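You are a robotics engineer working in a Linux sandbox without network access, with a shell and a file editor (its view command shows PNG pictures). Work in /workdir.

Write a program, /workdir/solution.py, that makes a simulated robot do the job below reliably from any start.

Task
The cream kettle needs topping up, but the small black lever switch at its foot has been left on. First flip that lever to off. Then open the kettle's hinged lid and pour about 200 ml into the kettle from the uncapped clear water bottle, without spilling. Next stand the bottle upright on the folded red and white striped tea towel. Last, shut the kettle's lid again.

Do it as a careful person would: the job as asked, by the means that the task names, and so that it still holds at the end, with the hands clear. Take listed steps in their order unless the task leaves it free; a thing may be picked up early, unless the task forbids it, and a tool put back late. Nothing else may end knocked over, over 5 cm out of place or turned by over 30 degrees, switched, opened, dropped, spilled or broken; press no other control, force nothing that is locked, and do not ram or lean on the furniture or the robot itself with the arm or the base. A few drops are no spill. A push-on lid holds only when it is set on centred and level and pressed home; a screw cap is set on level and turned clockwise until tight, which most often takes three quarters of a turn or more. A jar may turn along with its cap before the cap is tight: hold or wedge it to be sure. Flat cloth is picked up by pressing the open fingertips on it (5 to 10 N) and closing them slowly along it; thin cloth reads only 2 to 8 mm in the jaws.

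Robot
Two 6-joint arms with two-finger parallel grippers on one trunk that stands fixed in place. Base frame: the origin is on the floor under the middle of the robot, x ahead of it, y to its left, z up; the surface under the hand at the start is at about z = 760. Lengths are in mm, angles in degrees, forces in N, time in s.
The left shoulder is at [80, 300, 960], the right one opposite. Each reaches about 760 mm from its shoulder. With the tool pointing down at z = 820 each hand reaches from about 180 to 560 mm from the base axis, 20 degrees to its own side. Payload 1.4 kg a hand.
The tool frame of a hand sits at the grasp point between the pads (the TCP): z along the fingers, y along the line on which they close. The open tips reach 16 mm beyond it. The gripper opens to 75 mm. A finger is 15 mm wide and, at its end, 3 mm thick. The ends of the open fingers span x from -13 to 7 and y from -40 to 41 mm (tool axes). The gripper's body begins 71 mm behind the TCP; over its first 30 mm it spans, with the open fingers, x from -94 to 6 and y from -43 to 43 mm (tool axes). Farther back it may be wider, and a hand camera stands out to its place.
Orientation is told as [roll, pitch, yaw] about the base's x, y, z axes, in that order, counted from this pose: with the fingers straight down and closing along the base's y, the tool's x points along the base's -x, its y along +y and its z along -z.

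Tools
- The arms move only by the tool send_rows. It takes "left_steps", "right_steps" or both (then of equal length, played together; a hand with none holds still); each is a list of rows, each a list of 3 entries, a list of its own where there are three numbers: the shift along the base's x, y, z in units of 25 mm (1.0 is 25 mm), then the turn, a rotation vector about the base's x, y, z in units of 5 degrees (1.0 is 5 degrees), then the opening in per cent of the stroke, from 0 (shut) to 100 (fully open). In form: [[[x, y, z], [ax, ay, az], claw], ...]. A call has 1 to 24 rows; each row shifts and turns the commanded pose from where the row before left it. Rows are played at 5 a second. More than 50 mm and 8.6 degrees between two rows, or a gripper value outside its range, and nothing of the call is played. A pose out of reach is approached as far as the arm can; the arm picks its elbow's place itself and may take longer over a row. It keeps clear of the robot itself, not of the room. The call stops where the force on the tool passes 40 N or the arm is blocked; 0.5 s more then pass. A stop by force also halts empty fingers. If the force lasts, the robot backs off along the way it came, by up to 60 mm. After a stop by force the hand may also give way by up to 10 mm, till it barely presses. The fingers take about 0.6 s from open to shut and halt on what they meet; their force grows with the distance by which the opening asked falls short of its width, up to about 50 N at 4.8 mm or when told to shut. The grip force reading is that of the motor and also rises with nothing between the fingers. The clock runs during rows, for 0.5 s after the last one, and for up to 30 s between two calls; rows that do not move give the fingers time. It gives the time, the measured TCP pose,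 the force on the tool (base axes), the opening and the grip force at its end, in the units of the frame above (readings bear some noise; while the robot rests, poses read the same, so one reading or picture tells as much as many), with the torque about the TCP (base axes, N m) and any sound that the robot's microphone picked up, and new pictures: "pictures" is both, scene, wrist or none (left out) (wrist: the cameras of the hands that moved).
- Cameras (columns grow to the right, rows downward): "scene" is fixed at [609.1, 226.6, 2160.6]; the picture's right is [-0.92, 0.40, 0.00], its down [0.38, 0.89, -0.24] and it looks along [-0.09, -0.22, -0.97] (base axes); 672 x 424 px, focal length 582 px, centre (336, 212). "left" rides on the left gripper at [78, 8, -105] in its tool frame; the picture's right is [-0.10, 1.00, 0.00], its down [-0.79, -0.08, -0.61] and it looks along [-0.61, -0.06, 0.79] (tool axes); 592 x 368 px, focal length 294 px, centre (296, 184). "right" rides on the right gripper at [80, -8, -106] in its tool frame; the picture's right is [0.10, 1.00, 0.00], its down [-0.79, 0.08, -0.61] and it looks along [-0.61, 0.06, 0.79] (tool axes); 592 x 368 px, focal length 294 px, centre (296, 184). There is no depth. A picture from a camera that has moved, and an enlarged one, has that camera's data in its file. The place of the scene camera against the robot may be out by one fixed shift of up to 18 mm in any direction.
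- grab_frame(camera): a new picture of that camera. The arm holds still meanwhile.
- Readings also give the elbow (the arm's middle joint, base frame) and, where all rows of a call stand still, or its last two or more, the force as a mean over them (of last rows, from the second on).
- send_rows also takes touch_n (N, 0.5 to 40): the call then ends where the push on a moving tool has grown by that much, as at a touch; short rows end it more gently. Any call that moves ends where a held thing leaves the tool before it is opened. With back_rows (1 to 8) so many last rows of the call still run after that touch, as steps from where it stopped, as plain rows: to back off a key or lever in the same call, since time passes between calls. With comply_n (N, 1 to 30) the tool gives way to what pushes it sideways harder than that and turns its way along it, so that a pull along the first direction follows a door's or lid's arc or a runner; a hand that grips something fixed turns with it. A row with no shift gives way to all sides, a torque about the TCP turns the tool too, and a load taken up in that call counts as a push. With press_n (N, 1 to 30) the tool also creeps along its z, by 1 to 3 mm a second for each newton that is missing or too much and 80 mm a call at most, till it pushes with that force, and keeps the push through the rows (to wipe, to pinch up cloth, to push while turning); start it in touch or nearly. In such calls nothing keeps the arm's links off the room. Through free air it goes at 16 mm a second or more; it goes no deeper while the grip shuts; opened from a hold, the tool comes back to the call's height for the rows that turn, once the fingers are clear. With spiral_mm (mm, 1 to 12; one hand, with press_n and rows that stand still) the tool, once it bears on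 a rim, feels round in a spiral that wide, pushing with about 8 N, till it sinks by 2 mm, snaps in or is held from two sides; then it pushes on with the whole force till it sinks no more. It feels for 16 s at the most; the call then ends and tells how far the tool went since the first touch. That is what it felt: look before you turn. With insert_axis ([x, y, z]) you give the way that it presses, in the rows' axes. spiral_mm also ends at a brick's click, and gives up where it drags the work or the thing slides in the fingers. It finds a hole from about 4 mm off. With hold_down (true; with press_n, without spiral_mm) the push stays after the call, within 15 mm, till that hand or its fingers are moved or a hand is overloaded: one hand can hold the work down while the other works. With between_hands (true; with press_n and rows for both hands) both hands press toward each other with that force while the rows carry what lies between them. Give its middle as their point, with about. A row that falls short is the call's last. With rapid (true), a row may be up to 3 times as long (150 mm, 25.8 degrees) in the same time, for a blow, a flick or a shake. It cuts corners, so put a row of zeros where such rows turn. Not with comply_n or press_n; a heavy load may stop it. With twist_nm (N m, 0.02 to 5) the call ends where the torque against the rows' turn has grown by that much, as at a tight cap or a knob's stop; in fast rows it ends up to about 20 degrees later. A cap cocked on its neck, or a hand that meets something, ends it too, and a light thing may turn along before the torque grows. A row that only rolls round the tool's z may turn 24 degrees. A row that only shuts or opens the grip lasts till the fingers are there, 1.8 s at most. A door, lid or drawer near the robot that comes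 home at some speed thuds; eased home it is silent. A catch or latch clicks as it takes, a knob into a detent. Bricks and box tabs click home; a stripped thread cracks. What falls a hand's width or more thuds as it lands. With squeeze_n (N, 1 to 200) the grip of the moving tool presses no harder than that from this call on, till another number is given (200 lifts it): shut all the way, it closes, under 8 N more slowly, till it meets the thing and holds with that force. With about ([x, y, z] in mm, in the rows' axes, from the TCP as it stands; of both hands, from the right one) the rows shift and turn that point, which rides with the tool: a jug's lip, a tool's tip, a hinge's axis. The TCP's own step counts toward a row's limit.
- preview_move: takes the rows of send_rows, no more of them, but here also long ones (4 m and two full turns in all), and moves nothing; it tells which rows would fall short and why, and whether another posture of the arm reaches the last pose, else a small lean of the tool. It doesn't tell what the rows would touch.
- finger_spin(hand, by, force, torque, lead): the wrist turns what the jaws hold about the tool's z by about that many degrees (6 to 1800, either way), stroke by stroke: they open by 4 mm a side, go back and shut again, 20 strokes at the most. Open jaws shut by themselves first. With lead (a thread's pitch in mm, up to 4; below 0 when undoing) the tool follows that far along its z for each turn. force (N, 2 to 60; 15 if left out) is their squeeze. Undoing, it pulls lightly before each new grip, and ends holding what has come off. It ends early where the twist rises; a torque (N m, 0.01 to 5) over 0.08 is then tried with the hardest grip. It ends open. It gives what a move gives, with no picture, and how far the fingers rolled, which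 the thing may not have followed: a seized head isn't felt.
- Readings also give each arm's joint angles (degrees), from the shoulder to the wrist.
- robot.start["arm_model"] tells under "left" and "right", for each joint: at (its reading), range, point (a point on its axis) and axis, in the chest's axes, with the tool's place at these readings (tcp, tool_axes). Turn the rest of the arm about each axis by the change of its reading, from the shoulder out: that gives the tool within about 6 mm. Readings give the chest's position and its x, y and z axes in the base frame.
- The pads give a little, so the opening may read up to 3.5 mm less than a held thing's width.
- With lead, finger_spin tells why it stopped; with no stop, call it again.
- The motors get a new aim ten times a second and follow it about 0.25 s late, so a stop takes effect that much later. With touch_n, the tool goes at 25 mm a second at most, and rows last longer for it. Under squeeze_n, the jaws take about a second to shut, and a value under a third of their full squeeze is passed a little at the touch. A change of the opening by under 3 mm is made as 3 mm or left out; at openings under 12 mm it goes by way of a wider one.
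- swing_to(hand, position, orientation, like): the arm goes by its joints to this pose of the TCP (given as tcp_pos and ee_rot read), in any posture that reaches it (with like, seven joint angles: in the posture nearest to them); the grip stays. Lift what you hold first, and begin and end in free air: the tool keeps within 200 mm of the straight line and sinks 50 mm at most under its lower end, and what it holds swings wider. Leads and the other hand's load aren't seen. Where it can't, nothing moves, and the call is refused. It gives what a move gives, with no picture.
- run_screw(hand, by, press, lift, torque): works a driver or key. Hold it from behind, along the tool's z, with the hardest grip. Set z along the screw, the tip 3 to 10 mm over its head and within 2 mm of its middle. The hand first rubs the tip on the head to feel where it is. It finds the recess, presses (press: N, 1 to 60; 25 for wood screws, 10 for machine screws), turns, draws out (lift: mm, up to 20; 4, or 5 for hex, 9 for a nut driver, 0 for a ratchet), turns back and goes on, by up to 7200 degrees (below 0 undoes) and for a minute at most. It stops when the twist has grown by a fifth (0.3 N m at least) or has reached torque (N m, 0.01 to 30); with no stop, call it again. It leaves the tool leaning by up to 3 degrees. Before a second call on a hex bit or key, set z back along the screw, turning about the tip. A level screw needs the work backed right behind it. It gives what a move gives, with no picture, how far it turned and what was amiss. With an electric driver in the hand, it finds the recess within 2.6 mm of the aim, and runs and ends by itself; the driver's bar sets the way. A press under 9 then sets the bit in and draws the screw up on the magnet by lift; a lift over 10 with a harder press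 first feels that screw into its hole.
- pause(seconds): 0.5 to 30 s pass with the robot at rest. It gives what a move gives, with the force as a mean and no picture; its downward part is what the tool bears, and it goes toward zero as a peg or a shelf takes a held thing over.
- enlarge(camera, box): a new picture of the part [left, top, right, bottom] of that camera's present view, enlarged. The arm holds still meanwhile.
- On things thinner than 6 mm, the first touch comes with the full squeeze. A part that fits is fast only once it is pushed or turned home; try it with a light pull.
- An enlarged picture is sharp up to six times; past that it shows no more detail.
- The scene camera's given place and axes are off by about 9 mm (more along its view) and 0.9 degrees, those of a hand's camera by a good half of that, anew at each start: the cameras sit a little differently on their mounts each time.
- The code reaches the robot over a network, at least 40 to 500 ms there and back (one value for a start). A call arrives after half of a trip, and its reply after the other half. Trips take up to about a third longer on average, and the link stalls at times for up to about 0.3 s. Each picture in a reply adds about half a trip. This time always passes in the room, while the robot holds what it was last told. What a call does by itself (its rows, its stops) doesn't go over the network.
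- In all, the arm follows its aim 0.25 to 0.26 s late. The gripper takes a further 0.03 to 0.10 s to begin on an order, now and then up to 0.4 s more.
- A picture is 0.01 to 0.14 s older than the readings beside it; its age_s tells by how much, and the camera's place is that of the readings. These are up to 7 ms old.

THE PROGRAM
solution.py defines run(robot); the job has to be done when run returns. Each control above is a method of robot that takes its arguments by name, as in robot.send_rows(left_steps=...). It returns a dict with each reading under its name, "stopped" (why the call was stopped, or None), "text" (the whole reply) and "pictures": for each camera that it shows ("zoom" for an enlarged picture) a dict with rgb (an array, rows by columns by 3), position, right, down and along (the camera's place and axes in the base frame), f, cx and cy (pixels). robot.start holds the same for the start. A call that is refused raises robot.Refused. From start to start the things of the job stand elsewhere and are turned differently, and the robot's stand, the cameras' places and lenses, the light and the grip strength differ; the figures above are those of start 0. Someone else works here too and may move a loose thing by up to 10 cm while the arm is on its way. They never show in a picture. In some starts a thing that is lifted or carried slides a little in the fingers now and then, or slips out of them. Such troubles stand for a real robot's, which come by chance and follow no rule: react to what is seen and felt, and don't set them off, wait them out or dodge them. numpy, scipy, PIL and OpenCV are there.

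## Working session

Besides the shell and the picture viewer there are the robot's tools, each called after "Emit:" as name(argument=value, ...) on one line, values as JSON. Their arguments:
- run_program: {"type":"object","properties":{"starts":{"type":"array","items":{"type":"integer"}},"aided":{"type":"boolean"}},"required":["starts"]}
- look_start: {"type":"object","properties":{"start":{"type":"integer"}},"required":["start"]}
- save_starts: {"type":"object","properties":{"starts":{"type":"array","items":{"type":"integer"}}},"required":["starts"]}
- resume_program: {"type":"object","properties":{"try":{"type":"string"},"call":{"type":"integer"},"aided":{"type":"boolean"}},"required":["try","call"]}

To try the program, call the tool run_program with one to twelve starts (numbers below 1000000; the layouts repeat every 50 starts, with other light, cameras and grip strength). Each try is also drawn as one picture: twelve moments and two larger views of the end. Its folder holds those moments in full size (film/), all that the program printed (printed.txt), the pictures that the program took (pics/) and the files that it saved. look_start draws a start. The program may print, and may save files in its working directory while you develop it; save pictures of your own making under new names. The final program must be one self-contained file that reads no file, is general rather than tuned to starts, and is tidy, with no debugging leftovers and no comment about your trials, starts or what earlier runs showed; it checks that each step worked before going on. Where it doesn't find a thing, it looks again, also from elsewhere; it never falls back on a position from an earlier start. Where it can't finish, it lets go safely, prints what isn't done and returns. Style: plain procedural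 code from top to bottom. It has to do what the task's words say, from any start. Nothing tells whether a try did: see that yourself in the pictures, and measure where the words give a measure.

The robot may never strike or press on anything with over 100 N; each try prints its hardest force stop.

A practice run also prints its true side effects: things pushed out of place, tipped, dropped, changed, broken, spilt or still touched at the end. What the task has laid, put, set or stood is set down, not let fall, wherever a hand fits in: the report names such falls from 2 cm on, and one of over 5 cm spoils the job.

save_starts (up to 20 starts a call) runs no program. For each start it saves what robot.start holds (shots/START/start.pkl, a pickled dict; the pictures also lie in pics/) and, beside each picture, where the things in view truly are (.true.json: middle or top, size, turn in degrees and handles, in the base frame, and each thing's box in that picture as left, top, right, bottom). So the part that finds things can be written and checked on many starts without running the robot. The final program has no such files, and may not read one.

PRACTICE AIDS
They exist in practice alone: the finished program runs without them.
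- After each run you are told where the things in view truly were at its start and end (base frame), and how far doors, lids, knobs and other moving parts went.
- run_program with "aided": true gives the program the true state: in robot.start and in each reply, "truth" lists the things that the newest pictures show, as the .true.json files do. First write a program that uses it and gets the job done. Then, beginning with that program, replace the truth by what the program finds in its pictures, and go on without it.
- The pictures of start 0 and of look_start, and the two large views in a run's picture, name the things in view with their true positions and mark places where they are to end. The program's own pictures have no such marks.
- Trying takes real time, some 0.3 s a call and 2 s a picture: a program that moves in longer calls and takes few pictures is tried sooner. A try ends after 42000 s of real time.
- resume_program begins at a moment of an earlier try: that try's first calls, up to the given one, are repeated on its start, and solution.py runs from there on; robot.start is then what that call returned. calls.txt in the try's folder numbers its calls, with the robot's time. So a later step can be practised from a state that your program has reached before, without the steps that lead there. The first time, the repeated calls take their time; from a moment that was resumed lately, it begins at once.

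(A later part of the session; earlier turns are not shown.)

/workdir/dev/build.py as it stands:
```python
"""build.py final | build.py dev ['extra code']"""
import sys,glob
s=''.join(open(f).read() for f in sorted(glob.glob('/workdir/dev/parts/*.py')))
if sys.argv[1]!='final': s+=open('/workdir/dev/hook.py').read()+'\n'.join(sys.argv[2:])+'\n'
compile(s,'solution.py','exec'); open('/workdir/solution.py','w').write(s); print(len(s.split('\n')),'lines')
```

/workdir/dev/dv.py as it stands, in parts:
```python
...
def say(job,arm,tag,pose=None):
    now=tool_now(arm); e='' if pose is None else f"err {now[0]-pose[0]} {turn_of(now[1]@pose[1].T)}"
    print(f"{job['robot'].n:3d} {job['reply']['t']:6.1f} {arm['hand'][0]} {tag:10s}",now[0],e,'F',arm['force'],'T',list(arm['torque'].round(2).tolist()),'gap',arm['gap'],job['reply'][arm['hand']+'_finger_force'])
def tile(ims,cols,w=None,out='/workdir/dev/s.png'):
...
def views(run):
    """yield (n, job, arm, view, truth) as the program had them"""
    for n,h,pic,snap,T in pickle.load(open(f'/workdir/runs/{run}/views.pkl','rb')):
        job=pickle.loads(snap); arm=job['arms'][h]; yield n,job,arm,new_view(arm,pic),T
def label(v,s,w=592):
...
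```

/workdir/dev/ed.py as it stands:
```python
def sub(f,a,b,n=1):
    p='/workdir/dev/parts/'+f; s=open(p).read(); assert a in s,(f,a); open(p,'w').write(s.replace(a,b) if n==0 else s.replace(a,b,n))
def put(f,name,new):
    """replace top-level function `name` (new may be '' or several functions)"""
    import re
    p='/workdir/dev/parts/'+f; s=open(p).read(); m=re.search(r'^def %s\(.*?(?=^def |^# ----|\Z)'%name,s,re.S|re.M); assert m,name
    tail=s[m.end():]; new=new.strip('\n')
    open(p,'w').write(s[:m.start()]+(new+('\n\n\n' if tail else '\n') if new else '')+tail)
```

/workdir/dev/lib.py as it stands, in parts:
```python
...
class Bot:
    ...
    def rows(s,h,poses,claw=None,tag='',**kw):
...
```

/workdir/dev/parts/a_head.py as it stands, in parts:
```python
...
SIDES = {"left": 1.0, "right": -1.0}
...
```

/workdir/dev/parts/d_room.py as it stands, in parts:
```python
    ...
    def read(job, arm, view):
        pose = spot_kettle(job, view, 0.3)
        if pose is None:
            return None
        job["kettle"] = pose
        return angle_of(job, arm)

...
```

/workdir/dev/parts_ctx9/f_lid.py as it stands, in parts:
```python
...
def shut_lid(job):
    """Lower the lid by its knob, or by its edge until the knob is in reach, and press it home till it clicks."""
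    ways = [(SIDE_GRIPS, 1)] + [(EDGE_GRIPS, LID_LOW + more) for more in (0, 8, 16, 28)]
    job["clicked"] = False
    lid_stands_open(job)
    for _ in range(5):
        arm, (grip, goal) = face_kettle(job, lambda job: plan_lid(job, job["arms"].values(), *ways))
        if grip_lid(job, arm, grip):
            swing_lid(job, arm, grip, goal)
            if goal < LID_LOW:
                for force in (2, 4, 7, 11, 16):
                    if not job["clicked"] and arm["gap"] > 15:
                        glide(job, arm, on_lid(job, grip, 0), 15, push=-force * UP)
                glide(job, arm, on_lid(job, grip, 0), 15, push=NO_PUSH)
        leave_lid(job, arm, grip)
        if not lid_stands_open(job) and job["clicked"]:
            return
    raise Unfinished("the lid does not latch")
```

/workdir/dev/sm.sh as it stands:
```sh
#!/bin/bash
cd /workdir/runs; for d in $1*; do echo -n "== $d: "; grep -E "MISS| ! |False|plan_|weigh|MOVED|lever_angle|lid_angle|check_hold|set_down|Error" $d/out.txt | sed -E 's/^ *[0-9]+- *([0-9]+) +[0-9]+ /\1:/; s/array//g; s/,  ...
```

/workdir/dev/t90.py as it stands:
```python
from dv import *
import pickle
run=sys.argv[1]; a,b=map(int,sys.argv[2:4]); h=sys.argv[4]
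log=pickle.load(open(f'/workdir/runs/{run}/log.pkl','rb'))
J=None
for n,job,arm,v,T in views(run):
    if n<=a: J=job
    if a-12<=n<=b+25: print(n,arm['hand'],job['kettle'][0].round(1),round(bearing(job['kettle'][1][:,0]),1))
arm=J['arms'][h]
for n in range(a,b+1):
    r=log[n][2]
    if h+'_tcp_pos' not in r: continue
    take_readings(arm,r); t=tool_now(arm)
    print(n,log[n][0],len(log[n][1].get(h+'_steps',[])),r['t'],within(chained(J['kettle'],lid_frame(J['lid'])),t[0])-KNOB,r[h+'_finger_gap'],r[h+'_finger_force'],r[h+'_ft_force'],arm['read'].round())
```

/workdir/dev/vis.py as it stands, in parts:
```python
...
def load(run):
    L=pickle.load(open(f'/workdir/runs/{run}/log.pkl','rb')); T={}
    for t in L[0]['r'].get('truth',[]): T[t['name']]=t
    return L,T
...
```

```bash
cd /workdir/dev; export OMP_NUM_THREADS=1; sed -i "s/job=pickle.loads(snap); arm=job\['arms'\]\[h\]/job=pickle.loads(snap if snap[0]==128 else __import__('zlib').decompress(snap)); arm=job['arms'][h]/" dv.py; sed -n '/stand_bottle/,$p' ../runs/036_start40/out.txt | cut -c1-150; python3 t90.py 036_start40 263 282 right | tail -19; python3 t90.py 036_start40 299 316 left | tail -17
```

```text
230-252   704 stand_bottle =====
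254-255   707 lid_angle ('right', 80.0, None, '')
256-260   721 find bottle [328.2 -88.8 777. ] true None
260-260   721 plan_lid ('right', -75, array([6, 0, 6]), 1)
260-262   726 sight_kettle right [ 31.   9. 110.  11. -11.  98.] 
271-272   747 set_fingers (22.1, 55.8)
262-272   747 grip_lid (True, 22.1)
276-276   770 lid_held_at (array([ 0.7, -0.4]), 22.1)
272-276   770 swing_lid (True, 1, np.float64(0.7))
290-291   802 lid_angle ('right', 0.0, None, '')
292-296   815 find bottle [328.5 -89.1 777. ] true None
296-296   815 plan_lid ('left', -80, array([6, 0, 6]), 1)
296-299   822 sight_kettle left [-46.   5. 134. -15.  20. -11.] 
306-307   839 set_fingers (21.9, 55.4)
299-307   839 grip_lid (True, 21.9)
308-308   841 lid_held_at (array([0.8, 1.4]), 21.9)
307-308   841 swing_lid (True, 1, np.float64(0.8))
322-323   874 lid_angle ('right', 0.0, None, '')
324-328   888 find bottle [327.7 -90.  777. ] true None
328-328   888 plan_lid ('left', -80, array([6, 0, 6]), 1)
328-331   893 sight_kettle left [-43.  22.  90.  25.  19. -18.] 
340-341   912 set_fingers (21.9, 56.1)
331-341   912 grip_lid (True, 21.9)
342-342   913 lid_held_at (array([2.4, 1. ]), 21.9)
341-342   913 swing_lid (True, 1, np.float64(2.4))
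356-357   946 lid_angle ('right', 0.0, None, '')
358-362   960 find bottle [329.7 -90.4 777. ] true None
362-362   960 plan_lid ('left', -80, array([6, 0, 6]), 1)
362-365   967 sight_kettle left [-54.   5. 117.  13.  42.  52.] 
370-371   982 set_fingers (22.1, 56.5)
365-371   982 grip_lid (True, 22.1)
372-372   984 lid_held_at (array([1.4, 1.7]), 22.1)
371-372   984 swing_lid (True, 1, np.float64(1.4))
   ! 378 send_rows None ['heard: click']
386-387  1016 lid_angle ('right', 0.0, None, '')
252-388  1020 shut_lid =====
calls 388 real 3239 cpu 119
264 send_rows 14 732.8 [190.2  84.6  31.9] 41.9 0.0 [3.0, 1.5, -2.4] [ 17.   5. 107. -36. -11.  78.]
265 send_rows 7 735.1 [73.6 87.2 20.6] 41.9 0.0 [-0.6, -0.4, 2.8] [ 16.  14. 126. -66. -11.  78.]
266 send_rows 5 736.9 [-10.6  50.5   4.3] 41.9 0.0 [-4.1, -0.7, 2.9] [ 15.  33. 121. -80. -10.  78.]
267 send_rows 5 738.7 [-3.7 30.4  1.4] 41.9 0.0 [-7.3, -2.2, 1.2] [ 15.  36. 115. -77. -10.  79.]
268 send_rows 8 741.1 [ 4.2 -3.2 -6. ] 41.9 0.1 [-4.7, -1.0, 1.3] [ 15.  40. 105. -70. -10.  78.]
269 send_rows 2 742.4 [ 2.6 -4.9 -5.6] 41.9 0.1 [-4.8, 0.3, 1.4] [ 15.  40. 105. -70. -10.  78.]
270 send_rows 3 743.8 [ 1.8 -5.  -6.7] 41.9 0.1 [-4.6, -2.0, 0.9] [ 15.  40. 105. -70. -10.  78.]
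271 send_rows 3 745.4 [ 2.8 -4.8 -6.7] 41.9 0.0 [0.4, -0.3, 1.7] [ 15.  40. 105. -70. -10.  78.]
272 send_rows 4 747.2 [ 3.  -4.8 -6.8] 22.1 55.8 [-2.5, -0.8, -0.2] [ 15.  40. 105. -70. -10.  78.]
273 send_rows 24 752.9 [  3.5  -4.8 -33.5] 22.1 55.8 [0.8, -0.5, -0.1] [ 17.  38. 102. -63.  -8.  59.]
274 send_rows 24 758.5 [ -5.7  -5.1 -59.3] 22.1 55.9 [-0.1, -0.1, 0.0] [ 20.  37.  99. -55.  -7.  40.]
275 send_rows 24 764.1 [-21.4  -4.8 -79.3] 22.1 55.9 [-2.5, -1.6, 0.5] [ 23.  37.  96. -46.  -9.  21.]
276 send_rows 24 769.8 [-43.7  -5.2 -94.2] 22.1 55.9 [-1.9, -2.9, 1.0] [ 26.  39.  92. -39. -11.   3.]
277 send_rows 4 771.4 [-44.9  -4.9 -94.4] 22.1 55.8 [-2.6, -2.1, 2.7] [ 26.  39.  92. -39. -11.   3.]
278 send_rows 4 773.1 [-45.9  -4.8 -94.6] 22.1 55.7 [-3.2, -2.6, 4.1] [ 26.  39.  92. -39. -11.   3.]
279 send_rows 5 774.9 [-47.5  -4.5 -94.9] 22.1 56.1 [-0.3, -2.1, 6.4] [ 26.  39.  92. -39. -11.   2.]
280 send_rows 6 777.0 [-49.8  -4.  -95.3] 22.1 56.1 [-0.2, -2.0, 8.2] [ 26.  39.  92. -39. -11.   2.]
281 send_rows 7 779.3 [-53.   -3.8 -95.7] 22.1 55.9 [1.2, -0.6, 14.3] [ 26.  40.  93. -39. -11.   2.]
282 send_rows 21 784.3 [-44.8  -5.3 -94.7] 22.1 56.0 [-1.9, -2.1, -0.1] [ 26.  39.  92. -40. -12.   2.]
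300 send_rows 4 824.9 [ 75.1 260.9 -83.9] 42.1 0.0 [0.4, 0.6, 0.7] [-46.   5. 134. -15.  21. -12.]
301 send_rows 11 828.0 [123.1  68.1  41.3] 42.1 0.0 [-5.1, 3.1, -2.0] [-35.  27.  88.  -7.  44.   3.]
302 send_rows 7 830.3 [-8.  39.2  3.2] 42.1 0.0 [-6.1, 6.7, 0.6] [-45.  51.  68. -25.  53.  -2.]
303 send_rows 5 832.1 [-8.8 23.1  1. ] 42.1 0.1 [-10.6, 8.8, 0.5] [-43.  54.  62. -23.  52.  -1.]
304 send_rows 3 833.6 [-8.  22.7 -0.9] 42.1 0.1 [0.1, -0.3, 1.9] [-43.  54.  62. -22.  52.  -1.]
305 send_rows 9 836.2 [  0.2 -11.5  -9.5] 42.1 0.0 [-7.3, 6.3, -0.1] [-40.  61.  51. -18.  49.  -1.]
306 send_rows 2 837.5 [ -1.  -12.4  -9.7] 42.1 0.1 [-6.4, 6.3, -0.2] [-40.  62.  50. -18.  49.  -1.]
307 send_rows 4 839.3 [  0.4 -12.5  -9.8] 21.9 55.4 [-7.1, 3.6, 0.3] [-40.  62.  49. -18.  50.  -1.]
308 send_rows 3 840.8 [  0.1 -12.1  -9.4] 21.9 56.1 [-1.0, -0.4, 1.3] [-40.  62.  50. -18.  50.  -1.]
309 send_rows 4 842.4 [  0.7 -12.7 -10.9] 21.9 56.2 [1.3, -1.0, 2.9] [-40.  62.  50. -19.  50.  -1.]
310 send_rows 4 844.1 [  0.5 -12.7 -11.9] 21.9 56.4 [-0.9, 1.2, 3.6] [-40.  62.  50. -19.  50.  -1.]
311 send_rows 5 845.9 [  0.3 -12.3 -13.1] 21.9 56.5 [5.5, -5.0, 8.0] [-40.  62.  51. -19.  49.  -1.]
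312 send_rows 5 847.7 [ -0.3 -12.1 -14.8] 21.9 56.2 [-1.3, -0.6, 9.8] [-40.  62.  50. -17.  49.  -2.]
313 send_rows 7 850.0 [ -0.5 -11.4 -18.8] 21.9 56.5 [-1.9, 0.5, 15.2] [-40.  62.  51. -19.  49.  -2.]
314 send_rows 19 854.6 [  0.6 -12.7 -13. ] 21.9 56.3 [-5.8, 3.1, -0.8] [-40.  62.  50. -17.  50.  -3.]
315 send_rows 4 856.8 [  1.5 -12.6 -12.4] 41.9 0.1 [-3.3, 2.0, -0.8] [-40.  62.  50. -17.  50.  -3.]
316 send_rows 3 858.5 [ -0.5 -10.7 -11.5] 41.9 0.1 [11.0, -9.6, -1.7] [-41.  61.  51. -18.  49.  -1.]
```

```bash
cd /workdir/dev; cat > t91.py <<'E'
import glob,pickle,re,sys
for d in sorted(sum([glob.glob('/workdir/runs/'+p+'*') for p in sys.argv[1:]],[])):
    try: o=open(d+'/out.txt').read(); log=pickle.load(open(d+'/log.pkl','rb'))
    except Exception: continue
    s=''
    for m in re.finditer(r"plan_lid \('(\w+)'[^\n]*, 1\)\n(?:(?!plan_lid).)*?\d+-\s*(\d+)\s+\d+ swing_lid",o,re.S):
        h=m[1]; n=int(m[2]); s+=' |'
        for k in range(n,n+12):
            r=log[k][2]
            if r[h+'_finger_gap']>30: break
            s+=f" {r[h+'_ft_force'][2]:.0f}"+('C' if 'click' in r['text'] else '')+('!' if r['stopped'] or 'out of reach' in r['text'] else '')
    if s: print(d[14:],len(re.findall('lid_held_at',o.split('swing_lid')[0]))-2,s)
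E
python3 t91.py 03
```

```text
030_start32 7  | 2 2 3 6 11 14 1
030_start44 3  | 1 5 7 8 14C 0
030_start45 5  | 2 3 3C 1
034_start11 7  | -0 4 4 8 10 14C 1
034_start17 3  | 1 4 4 7C -0
034_start32 5  | 1 2 4 7 11 14 -0
034_start4 7  | 0 2 4 7 8C 1
034_start43 4  | 1 3 4 8 10 14C -0
035_start14 4  | 1 3 5 7C -0
035_start18 6  | 1 4 5 8 10C 0
035_start23 7  | 1 4 5 8 13 15C 1
035_start24 4  | -0 2 4 9C 1
035_start5 5  | 1 5 5 9 10C 0
035_start8 4  | -0 4C 2
036_start27 7  | 0 3 4 7 10C -0
036_start29 8  | 1 2 5 9 11 14C -1
036_start30 4  | -0 3 4 6 9C 1
036_start31 4  | 0 3 3 4 10C 0
036_start40 8  | 1 3 4 6 8 14 -0 | 1 3 4 8 10 15 -1 | -0 0 1 5 9 13 -1 | 1 3 6 6 10 15 0C
```

```bash
cd /workdir/dev; cat t77.py; cat dry.txt; for r in 036_start40 036_start29 035_start23; do echo $r; sed -n '/switch_off/,/open_lid/p' ../runs/$r/out.txt | grep -E "lid_held|set_fingers" | cut -c1-80 | awk '{$1="";$2="";print}' | tr '\n' ';'; echo; done
```

```text
from dv import *
for run in sys.argv[1:]:
    L=pickle.load(open(f'/workdir/runs/{run}/log.pkl','rb')); S=pickle.load(open(f'/workdir/runs/{run}/snaps.pkl','rb'))
    if 'open_lid' not in S: continue
    a=S['open_lid'][0]; job=pickle.loads(S['open_lid'][1]); rows=[]; on=None; k0=None
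    for n in range(a,min(a+90,len(L))):
        name,kw,r=L[n]
        if name!='send_rows': continue
        hand=[h for h in SIDES if h+'_steps' in kw][0]; g=r[hand+'_finger_gap']; T={x['name']:x for x in r.get('truth',[])}
        if kw[hand+'_steps'][-1][2]==0 and 15<g<28:
            Q=np.array(r[hand+'_wrist_torque'])@job['kettle'][1]; F=np.array(r[hand+'_ft_force'])@job['kettle'][1]
            rows.append(f"{T.get('kettle lid',{}).get('now',-9):.1f}/{T.get('kettle',{}).get('tilt',-9)}[{Q[1]:.2f} {F[0]:.0f} {F[2]:.0f}]"+('C' if 'click' in r['text'] else ''))
        elif rows:
            print(run[1:].replace('_start','-'),' '.join(rows)); rows=[]
            if '32' not in run: break
AT_TILT=[60]*14; WANTED=19.0
_w=weigh
def weigh(job,arm):
    r=_w(job,arm)
    if arm['hold'] is not None: job['weighed']=job.get('weighed',-1)+1; r-=19*job['weighed']
    return r
036_start40
  set_fingers (21.6, 56.0);  lid_held_at (array([-0.4, 0.4]), 21.6);  lid_held_at (array([-0.1, 1.2]), 21.6);  lid_held_at (array([0.8, 1.7]), 21.6);  lid_held_at (array([1.1, 4.2]), 21.4);  lid_held_at (array([1.4, 4.5]), 21.2);  lid_held_at (array([2.3, 4.8]), 20.9);  lid_held_at (array([4. , 2.8]), 20.7);  lid_held_at (array([12.8, 6.7]), 20.7);  set_fingers (21.6, 55.5);  lid_held_at (array([22.8, 3. ]), 21.6);  lid_held_at (array([81.8, 3.3]), 21.6);
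036_start29
  set_fingers (21.4, 58.2);  lid_held_at (array([0.8, 0.9]), 21.4);  lid_held_at (array([0.9, 1.5]), 21.4);  lid_held_at (array([0.7, 3.4]), 21.4);  lid_held_at (array([2.4, 2.3]), 21.4);  lid_held_at (array([2. , 6.3]), 21.1);  lid_held_at (array([2.9, 5.9]), 20.8);  lid_held_at (array([4.3, 4.4]), 20.7);  lid_held_at (array([12.7, 7.9]), 20.5);  set_fingers (21.4, 57.6);  lid_held_at (array([22.9, 4.2]), 21.4);  lid_held_at (array([80.7, 3.4]), 21.4);
035_start23
  set_fingers (21.5, 49.9);  lid_held_at (array([0.2, 2.8]), 21.5);  lid_held_at (array([0.7, 3.5]), 21.5);  lid_held_at (array([0.5, 3.7]), 21.5);  lid_held_at (array([0.3, 5.6]), 21.0);  lid_held_at (array([1. , 6.7]), 21.0);  lid_held_at (array([1.6, 6.7]), 20.8);  lid_held_at (array([7.4, 8.2]), 20.8);  set_fingers (21.5, 50.0);  lid_held_at (array([21.4, 3.9]), 21.5);  lid_held_at (array([80.9, 2.1]), 21.5);
```

```bash
cd /workdir/dev; export OMP_NUM_THREADS=1; cat > t92.py <<'E'
from dv import *
for d in sorted(sum([glob.glob('/workdir/runs/'+p+'*') for p in sys.argv[1:]],[])):
    try: L=pickle.load(open(d+'/log.pkl','rb')); S=pickle.load(open(d+'/snaps.pkl','rb')); a=S['open_lid'][0]
    except Exception: continue
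    job=pickle.loads(S['open_lid'][1]); rows=[]
    for n in range(a,min(a+90,len(L))):
        name,kw,r=L[n]
        if name!='send_rows': continue
        hand=[h for h in SIDES if h+'_steps' in kw][0]; g=r[hand+'_finger_gap']
        if kw[hand+'_steps'][-1][2]==0 and 15<g<28:
            Q=np.array(r[hand+'_wrist_torque'])@job['kettle'][1]; F=np.array(r[hand+'_ft_force'])@job['kettle'][1]
            rows.append(f"{Q[1]:.2f}"+('C' if 'click' in r['text'] else '')); gf=r[hand+'_finger_force']
        elif rows:
            print(d[15:].replace('_start','-'),f"g{gf:.0f}",' '.join(rows[1:])); break
E
python3 t92.py 026 027 028 029 03
```

```text
27-16 g55 0.52 0.49 0.44 0.44 -0.00
27-2 g52 0.61 0.51 0.28 0.83 0.28 0.16
27-22 g52 0.59 0.35 0.07
27-35 g52 0.44 0.44 0.39 0.08
27-41 g55 0.68 1.02 0.99 0.89 1.01 0.71 0.13
27-46 g58 0.57 0.31 0.18
27-6 g54 0.50 0.86 0.76 0.77 0.92 0.47 0.11
27-7 g50 0.46 0.46 0.77 1.04 0.65 0.71 0.09
29-17 g50 0.53 0.39 0.38 0.05 0.09 0.04
29-2 g52 0.48 0.89 0.29 0.20
29-3 g56 -0.00 0.09 -0.01
29-32 g51 0.57 0.52 0.34 0.58 0.84 0.92 0.30 0.21 0.28 0.32 -0.01
29-44 g55 0.15 0.19 0.08
29-46 g58 0.60 0.38 0.32 0.16
30-17 g50 0.57 0.17 0.08 0.12
30-3 g55 0.05 -0.02 0.10 -0.03
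30-32 g51 0.59 0.72 0.86 0.71 0.74 0.99 0.20 0.01
30-44 g55 0.19 0.18 0.20 0.15
30-45 g56 0.53 0.43 0.42 0.05 0.11 0.05
34-11 g59 0.58 0.88 0.80 0.82 0.94 0.79 0.16
34-17 g50 0.53 0.04 0.11 0.05
34-3 g55 -0.02 0.03 0.05 -0.04
34-32 g51 0.54 0.39 0.52 0.79 0.12 -0.01
34-4 g60 0.58 0.98 0.83 0.85 1.08 0.78 0.11
34-43 g51 0.67 0.41 0.42 0.02
35-14 g57 0.53 0.44 0.38 0.04
35-18 g57 0.54 0.76 0.81 0.79 0.39 0.05
35-23 g50 0.44 0.37 0.31 0.72 0.87 0.38 0.24
35-24 g59 0.58 0.47 0.43 0.06
35-5 g59 0.63 1.00 1.30 0.41 0.02
35-8 g52 0.61 0.38 0.43 0.17
36-27 g57 0.53 0.50 0.57 0.58 1.09 0.62 0.11
36-29 g58 0.70 0.97 1.27 0.76 0.95 1.47 0.66 0.24
36-30 g55 0.61 0.36 0.30 0.00
36-31 g55 0.54 0.42 0.34 0.06
36-40 g56 0.62 0.92 0.72 0.81 0.81 1.47 0.62 0.29
```

```bash
cd /workdir/dev; python3 - <<'E'
from ed import *
sub('f_lid.py','for force in (2, 4, 7, 11, 16):','for force in (3, 6, 10, 14, 18, 22, 26, 30):')
E
python3 build.py dev "SKIP=('switch_off','fill_kettle','stand_bottle')"
```

```text
1839 lines
```

Emit:
run_program(starts=[90,79,33,38,49,36], aided=true)

```text
start 90: the program ran to its end; ended at 419 s after 162 calls; force stops 0; side effects: none; picture: runs/037_start90/film.png
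truly, at the start (base frame, mm): kettle switch middle [554.0, -115.0, 789.0], turned to 14.0 degrees (shut 0.0, open 14.0); kettle lid middle [651.0, -63.0, 975.0], turned to -0.0 degrees (shut 0.0, open 82.0); water bottle middle [352.0, 175.0, 866.0], turned -122.0 degrees; kettle middle [650.0, -91.0, 874.0], turned -90.0 degrees; folded tea towel middle [327.0, -82.0, 768.0], turned -73.0 degrees; lid middle [400.0, -300.0, 766.0], turned -90.0 degrees; dial middle [480.0, -400.0, 808.0], turned to 0.0 degrees (shut 0.0, open 355.0); lid middle [350.0, -450.0, 913.0], turned -90.0 degrees; coffee jar middle [350.0, -450.0, 841.0], turned -90.0 degrees; kitchen timer middle [480.0, -400.0, 777.0], turned -90.0 degrees; teaspoon middle [540.0, -170.0, 767.0], turned -78.0 degrees; sponge middle [590.0, -460.0, 776.0]; creased handkerchief middle [718.0, 297.0, 777.0], its own corners [[576.0, 435.0, 778.0], [578.0, 176.0, 780.0], [843.0, 170.0, 777.0], [841.0, 429.0, 781.0]], 100% lying open; table ironing board middle [715.0, 300.0, 768.0], turned -90.0 degrees; spray bottle trigger middle [714.0, -424.0, 985.0], turned to -0.0 degrees (shut 0.0, open 20.0); spray bottle middle [720.0, -460.0, 895.0], turned -80.0 degrees
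truly, at the end (base frame, mm): kettle switch middle [551.0, -110.0, 789.0], turned to 14.0 degrees (shut 0.0, open 14.0); kettle lid middle [649.0, -62.0, 975.0], turned to -0.0 degrees (shut 0.0, open 82.0); water bottle middle [352.0, 175.0, 866.0], turned -122.0 degrees; kettle middle [647.0, -90.0, 874.0], turned -92.0 degrees; folded tea towel middle [327.0, -82.0, 768.0], turned -73.0 degrees; lid middle [350.0, -450.0, 913.0], turned -90.0 degrees; coffee jar middle [350.0, -450.0, 841.0], turned -90.0 degrees; lid middle [400.0, -300.0, 766.0], turned -90.0 degrees; dial middle [480.0, -400.0, 808.0], turned to 0.0 degrees (shut 0.0, open 355.0); kitchen timer middle [480.0, -400.0, 777.0], turned -90.0 degrees; teaspoon middle [540.0, -170.0, 767.0], turned -78.0 degrees
truly, parts that move: kettle switch turns from 0 (shut) to 14 (open) degrees: 14 at the start, 14 to 14 on the way, 14 at the end; kettle lid turns from 0 (shut) to 82 (open) degrees: -0 at the start, -0 to 82 on the way, -0 at the end; dial turns from 0 (shut) to 355 (open) degrees: 0 at the start, 0 to 0 on the way, 0 at the end; spray bottle trigger turns from 0 (shut) to 20 (open) degrees: -0 at the start, -0 to -0 on the way, -0 at the end; desk fan vanes turns from 0 (shut) to 180 (open) degrees: 0 at the start, 0 to 0 on the way, 0 at the end; desk fan speed dial turns from 0 (shut) to 120 (open) degrees: 0 at the start, 0 to 0 on the way, 0 at the end
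Done; about 0 ml were poured.

start 79: the program ran to its end; ended at 477 s after 163 calls; force stops 0; side effects: none; picture: runs/037_start79/film.png
truly, at the start (base frame, mm): kettle switch middle [554.0, -115.0, 789.0], turned to 14.0 degrees (shut 0.0, open 14.0); kettle lid middle [651.0, -63.0, 975.0], turned to -0.0 degrees (shut 0.0, open 82.0); water bottle middle [409.0, 198.0, 866.0], turned 80.0 degrees; kettle middle [650.0, -91.0, 874.0], turned -90.0 degrees; folded tea towel middle [377.0, -42.0, 768.0], turned -88.0 degrees; lid middle [400.0, -300.0, 766.0], turned -90.0 degrees; dial middle [480.0, -400.0, 808.0], turned to 0.0 degrees (shut 0.0, open 355.0); coffee jar middle [350.0, -450.0, 841.0], turned -90.0 degrees; kitchen timer middle [480.0, -400.0, 777.0], turned -90.0 degrees; teaspoon middle [540.0, -170.0, 767.0], turned -78.0 degrees; sponge middle [590.0, -460.0, 776.0]; creased handkerchief middle [718.0, 297.0, 777.0], its own corners [[576.0, 435.0, 778.0], [578.0, 176.0, 780.0], [843.0, 170.0, 777.0], [841.0, 429.0, 781.0]], 100% lying open; table ironing board middle [715.0, 300.0, 768.0], turned -90.0 degrees; spray bottle middle [720.0, -460.0, 895.0], turned -80.0 degrees; kettle base middle [650.0, -60.0, 771.0], turned -90.0 degrees; mobile phone middle [575.0, 625.0, 765.0], turned 76.0 degrees
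truly, at the end (base frame, mm): kettle switch middle [550.0, -107.0, 789.0], turned to 14.0 degrees (shut 0.0, open 14.0); kettle lid middle [649.0, -60.0, 975.0], turned to -0.0 degrees (shut 0.0, open 82.0); water bottle middle [409.0, 198.0, 866.0], turned 80.0 degrees; kettle middle [647.0, -88.0, 874.0], turned -93.0 degrees; folded tea towel middle [377.0, -42.0, 768.0], turned -88.0 degrees; lid middle [350.0, -450.0, 913.0], turned -90.0 degrees; coffee jar middle [350.0, -450.0, 841.0], turned -90.0 degrees; lid middle [400.0, -300.0, 766.0], turned -90.0 degrees; dial middle [480.0, -400.0, 808.0], turned to 0.0 degrees (shut 0.0, open 355.0); kitchen timer middle [480.0, -400.0, 777.0], turned -90.0 degrees; teaspoon middle [540.0, -170.0, 767.0], turned -78.0 degrees
truly, parts that move: kettle switch turns from 0 (shut) to 14 (open) degrees: 14 at the start, 14 to 14 on the way, 14 at the end; kettle lid turns from 0 (shut) to 82 (open) degrees: -0 at the start, -0 to 82 on the way, -0 at the end; dial turns from 0 (shut) to 355 (open) degrees: 0 at the start, 0 to 0 on the way, 0 at the end; desk fan vanes turns from 0 (shut) to 180 (open) degrees: 0 at the start, 0 to 0 on the way, 0 at the end; spray bottle trigger turns from 0 (shut) to 20 (open) degrees: -0 at the start, -0 to -0 on the way, -0 at the end; desk fan speed dial turns from 0 (shut) to 120 (open) degrees: 0 at the start, 0 to 0 on the way, 0 at the end
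Done; about 0 ml were poured.

start 33: the program ran to its end; ended at 394 s after 163 calls; force stops 0; side effects: none; picture: runs/037_start33/film.png
truly, at the start (base frame, mm): kettle switch middle [554.0, -65.0, 789.0], turned to 14.0 degrees (shut 0.0, open 14.0); kettle lid middle [651.0, -13.0, 975.0], turned to -0.0 degrees (shut 0.0, open 82.0); water bottle middle [421.0, 238.0, 866.0], turned 122.0 degrees; kettle middle [650.0, -41.0, 874.0], turned -90.0 degrees; folded tea towel middle [344.0, -10.0, 768.0], turned -155.0 degrees; lid middle [350.0, -400.0, 913.0], turned -90.0 degrees; coffee jar middle [350.0, -400.0, 841.0], turned -90.0 degrees; dial middle [480.0, -350.0, 808.0], turned to 0.0 degrees (shut 0.0, open 355.0); lid middle [400.0, -250.0, 766.0], turned -90.0 degrees; kitchen timer middle [480.0, -350.0, 777.0], turned -90.0 degrees; sponge middle [590.0, -410.0, 776.0]; teaspoon middle [540.0, -120.0, 767.0], turned -78.0 degrees; spray bottle trigger middle [714.0, -374.0, 985.0], turned to -0.0 degrees (shut 0.0, open 20.0); spray bottle middle [720.0, -410.0, 895.0], turned -80.0 degrees; kettle base middle [650.0, -10.0, 771.0], turned -90.0 degrees; creased handkerchief middle [718.0, 347.0, 777.0], its own corners [[576.0, 485.0, 778.0], [578.0, 226.0, 780.0], [843.0, 220.0, 777.0], [841.0, 479.0, 781.0]], 100% lying open
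truly, at the end (base frame, mm): kettle switch middle [552.0, -60.0, 789.0], turned to 14.0 degrees (shut 0.0, open 14.0); kettle lid middle [649.0, -10.0, 975.0], turned to -0.0 degrees (shut 0.0, open 82.0); water bottle middle [421.0, 238.0, 866.0], turned 122.0 degrees; kettle middle [648.0, -38.0, 874.0], turned -91.0 degrees; folded tea towel middle [344.0, -10.0, 768.0], turned -155.0 degrees; lid middle [350.0, -400.0, 913.0], turned -90.0 degrees; coffee jar middle [350.0, -400.0, 841.0], turned -90.0 degrees; lid middle [400.0, -250.0, 766.0], turned -90.0 degrees; dial middle [480.0, -350.0, 808.0], turned to 0.0 degrees (shut 0.0, open 355.0); kitchen timer middle [480.0, -350.0, 777.0], turned -90.0 degrees; teaspoon middle [540.0, -120.0, 767.0], turned -78.0 degrees; sponge middle [590.0, -410.0, 776.0]
truly, parts that move: kettle switch turns from 0 (shut) to 14 (open) degrees: 14 at the start, 14 to 14 on the way, 14 at the end; kettle lid turns from 0 (shut) to 82 (open) degrees: -0 at the start, -0 to 82 on the way, -0 at the end; dial turns from 0 (shut) to 355 (open) degrees: 0 at the start, 0 to 0 on the way, 0 at the end; spray bottle trigger turns from 0 (shut) to 20 (open) degrees: -0 at the start, -0 to -0 on the way, -0 at the end; desk fan vanes turns from 0 (shut) to 180 (open) degrees: 0 at the start, 0 to 0 on the way, 0 at the end; desk fan speed dial turns from 0 (shut) to 120 (open) degrees: 0 at the start, 0 to 0 on the way, 0 at the end
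Done; about 0 ml were poured.

start 38: the program ran to its end; ended at 450 s after 162 calls; force stops 0; side effects: none; picture: runs/037_start38/film.png
truly, at the start (base frame, mm): kettle switch middle [554.0, -115.0, 789.0], turned to 14.0 degrees (shut 0.0, open 14.0); kettle lid middle [651.0, -63.0, 975.0], turned to -0.0 degrees (shut 0.0, open 82.0); water bottle middle [413.0, 151.0, 866.0], turned -43.0 degrees; kettle middle [650.0, -91.0, 874.0], turned -90.0 degrees; folded tea towel middle [357.0, -108.0, 768.0], turned -41.0 degrees; lid middle [400.0, -300.0, 766.0], turned -90.0 degrees; dial middle [480.0, -400.0, 808.0], turned to 0.0 degrees (shut 0.0, open 355.0); coffee jar middle [350.0, -450.0, 841.0], turned -90.0 degrees; kitchen timer middle [480.0, -400.0, 777.0], turned -90.0 degrees; teaspoon middle [540.0, -170.0, 767.0], turned -78.0 degrees; sponge middle [590.0, -460.0, 776.0]; creased handkerchief middle [718.0, 297.0, 777.0], its own corners [[576.0, 435.0, 778.0], [578.0, 176.0, 780.0], [843.0, 170.0, 777.0], [841.0, 429.0, 781.0]], 100% lying open; table ironing board middle [715.0, 300.0, 768.0], turned -90.0 degrees; spray bottle trigger middle [714.0, -424.0, 985.0], turned to -0.0 degrees (shut 0.0, open 20.0); spray bottle middle [720.0, -460.0, 895.0], turned -80.0 degrees; kettle base middle [650.0, -60.0, 771.0], turned -90.0 degrees
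truly, at the end (base frame, mm): kettle switch middle [553.0, -113.0, 789.0], turned to 14.0 degrees (shut 0.0, open 14.0); kettle lid middle [650.0, -64.0, 975.0], turned to -0.0 degrees (shut 0.0, open 82.0); water bottle middle [413.0, 151.0, 866.0], turned -43.0 degrees; kettle middle [649.0, -92.0, 874.0], turned -91.0 degrees; folded tea towel middle [357.0, -108.0, 768.0], turned -41.0 degrees; lid middle [350.0, -450.0, 913.0], turned -90.0 degrees; coffee jar middle [350.0, -450.0, 841.0], turned -90.0 degrees; lid middle [400.0, -300.0, 766.0], turned -90.0 degrees; dial middle [480.0, -400.0, 808.0], turned to 0.0 degrees (shut 0.0, open 355.0); kitchen timer middle [480.0, -400.0, 777.0], turned -90.0 degrees; teaspoon middle [540.0, -170.0, 767.0], turned -78.0 degrees
truly, parts that move: kettle switch turns from 0 (shut) to 14 (open) degrees: 14 at the start, 14 to 14 on the way, 14 at the end; kettle lid turns from 0 (shut) to 82 (open) degrees: -0 at the start, -0 to 82 on the way, -0 at the end; dial turns from 0 (shut) to 355 (open) degrees: 0 at the start, 0 to 0 on the way, 0 at the end; spray bottle trigger turns from 0 (shut) to 20 (open) degrees: -0 at the start, -0 to -0 on the way, -0 at the end; desk fan vanes turns from 0 (shut) to 180 (open) degrees: 0 at the start, 0 to 0 on the way, 0 at the end; desk fan speed dial turns from 0 (shut) to 120 (open) degrees: 0 at the start, 0 to 0 on the way, 0 at the end
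Done; about 0 ml were poured.

start 49: the program ran to its end; ended at 436 s after 169 calls; force stops 0; side effects: none; picture: runs/037_start49/film.png
truly, at the start (base frame, mm): kettle switch middle [504.0, -115.0, 789.0], turned to 14.0 degrees (shut 0.0, open 14.0); kettle lid middle [601.0, -63.0, 975.0], turned to -0.0 degrees (shut 0.0, open 82.0); water bottle middle [401.0, 110.0, 866.0], turned -93.0 degrees; kettle middle [600.0, -91.0, 874.0], turned -90.0 degrees; folded tea towel middle [301.0, -85.0, 768.0], turned -16.0 degrees; lid middle [350.0, -300.0, 766.0], turned -90.0 degrees; dial middle [430.0, -400.0, 808.0], turned to 0.0 degrees (shut 0.0, open 355.0); kitchen timer middle [430.0, -400.0, 777.0], turned -90.0 degrees; lid middle [300.0, -450.0, 913.0], turned -90.0 degrees; coffee jar middle [300.0, -450.0, 841.0], turned -90.0 degrees; teaspoon middle [490.0, -170.0, 767.0], turned -78.0 degrees; sponge middle [540.0, -460.0, 776.0]; creased handkerchief middle [668.0, 297.0, 777.0], its own corners [[526.0, 435.0, 778.0], [528.0, 176.0, 780.0], [793.0, 170.0, 777.0], [791.0, 429.0, 781.0]], 100% lying open; table ironing board middle [665.0, 300.0, 768.0], turned -90.0 degrees; spray bottle middle [670.0, -460.0, 895.0], turned -80.0 degrees; kettle base middle [600.0, -60.0, 771.0], turned -90.0 degrees
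truly, at the end (base frame, mm): kettle switch middle [502.0, -112.0, 789.0], turned to 14.0 degrees (shut 0.0, open 14.0); kettle lid middle [599.0, -61.0, 975.0], turned to -0.0 degrees (shut 0.0, open 82.0); water bottle middle [401.0, 110.0, 866.0], turned -93.0 degrees; kettle middle [598.0, -89.0, 874.0], turned -91.0 degrees; folded tea towel middle [301.0, -85.0, 768.0], turned -16.0 degrees; lid middle [300.0, -450.0, 913.0], turned -90.0 degrees; coffee jar middle [300.0, -450.0, 841.0], turned -90.0 degrees; lid middle [350.0, -300.0, 766.0], turned -90.0 degrees; dial middle [430.0, -400.0, 808.0], turned to 0.0 degrees (shut 0.0, open 355.0); kitchen timer middle [430.0, -400.0, 777.0], turned -90.0 degrees; teaspoon middle [490.0, -170.0, 767.0], turned -78.0 degrees; spray bottle trigger middle [664.0, -424.0, 985.0], turned to -0.0 degrees (shut 0.0, open 20.0); sponge middle [540.0, -460.0, 776.0]
truly, parts that move: kettle switch turns from 0 (shut) to 14 (open) degrees: 14 at the start, 14 to 14 on the way, 14 at the end; kettle lid turns from 0 (shut) to 82 (open) degrees: -0 at the start, -0 to 82 on the way, -0 at the end; dial turns from 0 (shut) to 355 (open) degrees: 0 at the start, 0 to 0 on the way, 0 at the end; desk fan speed dial turns from 0 (shut) to 120 (open) degrees: 0 at the start, 0 to 0 on the way, 0 at the end; desk fan vanes turns from 0 (shut) to 180 (open) degrees: 0 at the start, 0 to 0 on the way, 0 at the end; spray bottle trigger turns from 0 (shut) to 20 (open) degrees: -0 at the start, -0 to -0 on the way, -0 at the end
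Done; about 0 ml were poured.

start 36: the program ran to its end; ended at 437 s after 182 calls; force stops 0; side effects: none; picture: runs/037_start36/film.png
truly, at the start (base frame, mm): kettle switch middle [604.0, -165.0, 789.0], turned to 14.0 degrees (shut 0.0, open 14.0); kettle lid middle [701.0, -113.0, 975.0], turned to -0.0 degrees (shut 0.0, open 82.0); water bottle middle [539.0, 119.0, 866.0], turned -55.0 degrees; kettle middle [700.0, -141.0, 874.0], turned -90.0 degrees; folded tea towel middle [369.0, -169.0, 768.0], turned 6.0 degrees; lid middle [450.0, -350.0, 766.0], turned -90.0 degrees; coffee jar middle [400.0, -500.0, 841.0], turned -90.0 degrees; dial middle [530.0, -450.0, 808.0], turned to 0.0 degrees (shut 0.0, open 355.0); kitchen timer middle [530.0, -450.0, 777.0], turned -90.0 degrees; teaspoon middle [590.0, -220.0, 767.0], turned -78.0 degrees; sponge middle [640.0, -510.0, 776.0]; kettle base middle [700.0, -110.0, 771.0], turned -90.0 degrees; mobile phone middle [625.0, 575.0, 765.0], turned 76.0 degrees; table ironing board middle [765.0, 250.0, 768.0], turned -90.0 degrees; creased handkerchief middle [768.0, 247.0, 777.0], its own corners [[626.0, 385.0, 778.0], [628.0, 126.0, 780.0], [893.0, 120.0, 777.0], [891.0, 379.0, 781.0]], 100% lying open; spray bottle trigger middle [764.0, -474.0, 985.0], turned to -0.0 degrees (shut 0.0, open 20.0)
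truly, at the end (base frame, mm): kettle switch middle [603.0, -161.0, 789.0], turned to 14.0 degrees (shut 0.0, open 14.0); kettle lid middle [700.0, -112.0, 975.0], turned to -0.0 degrees (shut 0.0, open 82.0); water bottle middle [539.0, 119.0, 866.0], turned -55.0 degrees; kettle middle [699.0, -140.0, 874.0], turned -91.0 degrees; folded tea towel middle [369.0, -169.0, 768.0], turned 6.0 degrees; lid middle [400.0, -500.0, 913.0], turned -90.0 degrees; coffee jar middle [400.0, -500.0, 841.0], turned -90.0 degrees; lid middle [450.0, -350.0, 766.0], turned -90.0 degrees; dial middle [530.0, -450.0, 808.0], turned to 0.0 degrees (shut 0.0, open 355.0); kitchen timer middle [530.0, -450.0, 777.0], turned -90.0 degrees; teaspoon middle [590.0, -220.0, 767.0], turned -78.0 degrees
truly, parts that move: kettle switch turns from 0 (shut) to 14 (open) degrees: 14 at the start, 14 to 14 on the way, 14 at the end; kettle lid turns from 0 (shut) to 82 (open) degrees: -0 at the start, -0 to 82 on the way, -0 at the end; dial turns from 0 (shut) to 355 (open) degrees: 0 at the start, 0 to 0 on the way, 0 at the end; spray bottle trigger turns from 0 (shut) to 20 (open) degrees: -0 at the start, -0 to -0 on the way, -0 at the end; desk fan vanes turns from 0 (shut) to 180 (open) degrees: 0 at the start, 0 to 0 on the way, 0 at the end; desk fan speed dial turns from 0 (shut) to 120 (open) degrees: 0 at the start, 0 to 0 on the way, 0 at the end
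Done; about 0 ml were poured.
```

```bash
cd /workdir/dev; export OMP_NUM_THREADS=1; python3 t77.py 037_start{90,79,33,38,49,36}; python3 t92.py 037; python3 t91.py 037; ./sm.sh 037
```

```text
37-90 0.0/0[0.00 -2 1] 0.1/0[0.61 0 -2] 0.2/0[1.20 2 2] 9.1/0[0.40 2 1] 9.0/0[0.04 -1 2]
37-79 0.0/0[0.03 -0 2] 0.5/0[0.46 0 1] 6.3/0[0.38 -1 2] 10.4/0[0.38 -2 2] 9.9/0[0.10 -0 2]
37-33 0.0/0[-0.05 -4 1] 0.2/0[0.59 2 -0] 6.1/0[0.42 -0 -1] 10.5/0[0.47 -3 2] 10.5/0[0.00 -1 1]
37-38 -0.0/0[-0.06 -3 1] 0.1/0[0.54 -0 2] 0.2/0[0.90 -1 0] 7.4/1[0.41 -1 2] 7.0/1[0.10 -2 1]
37-49 -0.0/0[-0.09 -3 1] 0.1/0[0.59 1 2] 0.1/0[0.48 -0 1] 0.1/0[0.35 -1 -0] 0.1/0[0.92 -1 2] 0.3/0[1.03 -0 1] 8.6/0[0.69 -3 5] 8.3/0[-0.06 -2 1]
37-36 -0.0/0[-0.04 -2 1] 0.1/0[0.42 1 0] 0.1/0[0.43 1 1] 0.1/0[0.73 -0 2] 0.2/0[0.86 0 0] 8.2/1[0.33 -1 2] 7.8/0[-0.04 -1 -1]
37-33 g57 0.59 0.42 0.47 0.00
37-36 g53 0.42 0.43 0.73 0.86 0.33 -0.04
37-38 g56 0.54 0.90 0.41 0.10
37-49 g55 0.59 0.48 0.35 0.92 1.03 0.69 -0.06
37-79 g58 0.46 0.38 0.38 0.10
37-90 g56 0.61 1.20 0.40 0.04
037_start33 4  | 1 3 7C 1
037_start36 6  | 0 6 7 10C 0
037_start38 4  | 0 3 7 10 13C -0
037_start49 7  | 2 2 7 10 13C -1
037_start79 4  | 0C 1
037_start90 4  | -1 2 6 10C -0
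== 037_start33: 89:lidr-80 A80.0, 82.0, 'Kerr [-3.3  2.4  2.6] 0.7 tilt 0' A80.0, 82.0, 'Kerr [4.1 2.1 1.4] 0.7 tilt 0' 133:lidr-80 click A0.0, -0.0, 'Kerr [4.3 1.1 1.5] 0.5 tilt 0' 

== 037_start36: 107:lidr-80 A80.0, 81.7, 'Kerr [-1.6 -0.5  2.7] -0.3 tilt 0' A80.0, 81.7, 'Kerr [-1.4 -0.7  3.1] -0.3 tilt 0' 153:lidr-80 click A0.0, -0.0, 'Kerr [-2.   0.3  3.3] 0.8 tilt 0' 

== 037_start38: 91:lidr-80 A80.0, 82.0, 'Kerr [1.  0.7 1.6] 0.7 tilt 0' A80.0, 82.0, 'Kerr [0.6 0.8 2.5] 0.6 tilt 0' 134:lidr-80 click A0.0, -0.0, 'Kerr [1.2 1.3 3.8] 0.1 tilt 0' 

== 037_start49: 95:lidr-80 A76.0, 81.9, 'Kerr [-2.5  3.2  0.4] 1.1 tilt 0' A76.0, 81.9, 'Kerr [-2.5  3.7  1.1] 1.0 tilt 0' 140:lidr-80 click A0.0, -0.0, 'Kerr [-3.3  3.3  1.4] 1.3 tilt 0' 

== 037_start79: 91:lidr-80 A80.0, 82.0, 'Kerr [2.1 3.  0.6] -0.1 tilt 0' A80.0, 82.0, 'Kerr [1.7 3.2 0.9] -0.0 tilt 0' 138:lidr-80 click A0.0, -0.0, 'Kerr [1.  3.6 2.1] 0.2 tilt 0' 

== 037_start90: 91:lidr-80 A80.0, 82.0, 'Kerr [-0.8  2.6  1.5] 0.8 tilt 0' A80.0, 82.0, 'Kerr [-1.   2.4  2.6] 1.0 tilt 0' 132:lidr-80 click A0.0, -0.0, 'Kerr [-1.3  2.6  4.4] 0.6 tilt 0' 
```

```bash
cd /workdir/dev; python3 -c "
import pickle
for r in ('036_start40','036_start29'): print(pickle.load(open(f'../runs/{r}/snaps.pkl','rb'))['open_lid'][0])"; python3 build.py dev "RESUME=('036_start40','open_lid'); SKIP=('fill_kettle','stand_bottle')
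_sf=set_fingers
def set_fingers(job,arm,o,**k):
    if o==0: k['squeeze_n']=44
    return _sf(job,arm,o,**k)"
```

```text
118
123
1843 lines
```

Emit:
resume_program(try="036_start40", call=118, aided=true)

```text
start 40: the program ran to its end; ended at 654 s after 148 calls; force stops 0; side effects: none; picture: runs/038_start40/film.png
truly, at the start (base frame, mm): kettle switch middle [554.0, -115.0, 789.0], turned to 14.0 degrees (shut 0.0, open 14.0); kettle lid middle [651.0, -63.0, 975.0], turned to -0.0 degrees (shut 0.0, open 82.0); water bottle middle [352.0, 175.0, 866.0], turned -122.0 degrees; kettle middle [650.0, -91.0, 874.0], turned -90.0 degrees; folded tea towel middle [327.0, -82.0, 768.0], turned -73.0 degrees; lid middle [400.0, -300.0, 766.0], turned -90.0 degrees; dial middle [480.0, -400.0, 808.0], turned to 0.0 degrees (shut 0.0, open 355.0); lid middle [350.0, -450.0, 913.0], turned -90.0 degrees; coffee jar middle [350.0, -450.0, 841.0], turned -90.0 degrees; kitchen timer middle [480.0, -400.0, 777.0], turned -90.0 degrees; teaspoon middle [540.0, -170.0, 767.0], turned -78.0 degrees; sponge middle [590.0, -460.0, 776.0]; creased handkerchief middle [718.0, 297.0, 777.0], its own corners [[576.0, 435.0, 778.0], [578.0, 176.0, 780.0], [843.0, 170.0, 777.0], [841.0, 429.0, 781.0]], 100% lying open; table ironing board middle [715.0, 300.0, 768.0], turned -90.0 degrees; spray bottle trigger middle [714.0, -424.0, 985.0], turned to -0.0 degrees (shut 0.0, open 20.0); spray bottle middle [720.0, -460.0, 895.0], turned -80.0 degrees
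truly, at the end (base frame, mm): kettle switch middle [554.0, -109.0, 798.0], turned to 0.0 degrees (shut 0.0, open 14.0); kettle lid middle [652.0, -58.0, 975.0], turned to -0.0 degrees (shut 0.0, open 82.0); water bottle middle [352.0, 175.0, 866.0], turned -122.0 degrees; kettle middle [651.0, -86.0, 874.0], turned -90.0 degrees; folded tea towel middle [327.0, -82.0, 768.0], turned -73.0 degrees; lid middle [350.0, -450.0, 913.0], turned -90.0 degrees; coffee jar middle [350.0, -450.0, 841.0], turned -90.0 degrees; lid middle [400.0, -300.0, 766.0], turned -90.0 degrees; dial middle [480.0, -400.0, 808.0], turned to 0.0 degrees (shut 0.0, open 355.0); kitchen timer middle [480.0, -400.0, 777.0], turned -90.0 degrees; teaspoon middle [540.0, -170.0, 767.0], turned -78.0 degrees
truly, parts that move: kettle switch turns from 0 (shut) to 14 (open) degrees: 14 at the start, -0 to 14 on the way, 0 at the end; kettle lid turns from 0 (shut) to 82 (open) degrees: -0 at the start, -0 to 0.2 on the way, -0 at the end; dial turns from 0 (shut) to 355 (open) degrees: 0 at the start, 0 to 0 on the way, 0 at the end; spray bottle trigger turns from 0 (shut) to 20 (open) degrees: -0 at the start, -0 to -0 on the way, -0 at the end; desk fan speed dial turns from 0 (shut) to 120 (open) degrees: 0 at the start, 0 to 0 on the way, 0 at the end; desk fan vanes turns from 0 (shut) to 180 (open) degrees: 0 at the start, 0 to 0 on the way, 0 at the end
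Stopped: the lid does not stay open. Not done: open the lid; pour the water; stand the bottle on the towel; shut the lid.
```

```bash
cd /workdir/dev; export OMP_NUM_THREADS=1; sed -i "s/if '32' not in run: break/pass/" t77.py; python3 t77.py 038_start40; grep -E "lid_held|set_fingers|plan_lid" ../runs/038_start40/out.txt | head -26 | cut -c1-80 | sed 's/.*lid_held_at//; s/array//' | tr '\n' ';'
```

```text
38-40 0.0/0[0.03 -2 0] 0.1/0[0.41 1 0] 0.0/0[0.30 0 0] 0.0/0[0.32 1 -1] 0.1/0[0.54 -1 2] 0.1/0[0.58 -0 -1] 0.1/0[1.26 -0 2] 0.2/0[1.63 0 2] 0.2/0[1.56 -1 4] 0.2/0[1.57 -2 3] 0.2/0[1.41 -1 3] 0.0/0[0.43 0 2]
38-40 -0.0/0[0.03 -3 1] 0.0/0[0.30 -2 4] 0.0/0[0.41 -1 0] 0.0/0[0.27 -1 1] 0.0/0[0.24 -2 1] 0.0/0[0.32 -2 2] 0.1/0[0.57 -2 1] 0.2/0[1.47 1 4] 0.2/0[1.65 1 5] 0.2/0[1.64 -0 5] 0.2/0[1.44 -0 4] 0.0/0[0.45 -1 3]
  5-  5   345 plan_lid ('right', -80, ([6, 0, 6]), 82.0); 13- 14   362 set_fingers (21.6, 41.0); (([0.3, 0.9]), 21.6); (([1.2, 2. ]), 21.6); (([1.6, 2.5]), 21.6); (([1.4, 3.4]), 21.4); (([2.7, 4.1]), 21.2); (([3.4, 4.9]), 21.2); (([3.9, 4.5]), 20.9); (([5.9, 3.6]), 20.7); (([5.9, 3.5]), 20.7); (([6. , 3.6]), 20.7); (([6.2, 3.6]), 20.7); 40- 40   423 plan_lid ('right', -80, ([6, 0, 6]), 82.0); 49- 50   441 set_fingers (21.9, 42.8); (([2.5, 1.5]), 21.9); (([2.5, 1.6]), 21.9); (([3.1, 3.1]), 21.6); (([3.9, 3.6]), 21.4); (([4. , 4.9]), 21.2); (([4.4, 5.6]), 20.9); (([4.6, 5.4]), 20.7); (([4.8, 4.8]), 20.7); (([5.2, 4.3]), 20.7); (([5.3, 4.3]), 20.7); (([5.5, 4. ]), 20.7);
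```

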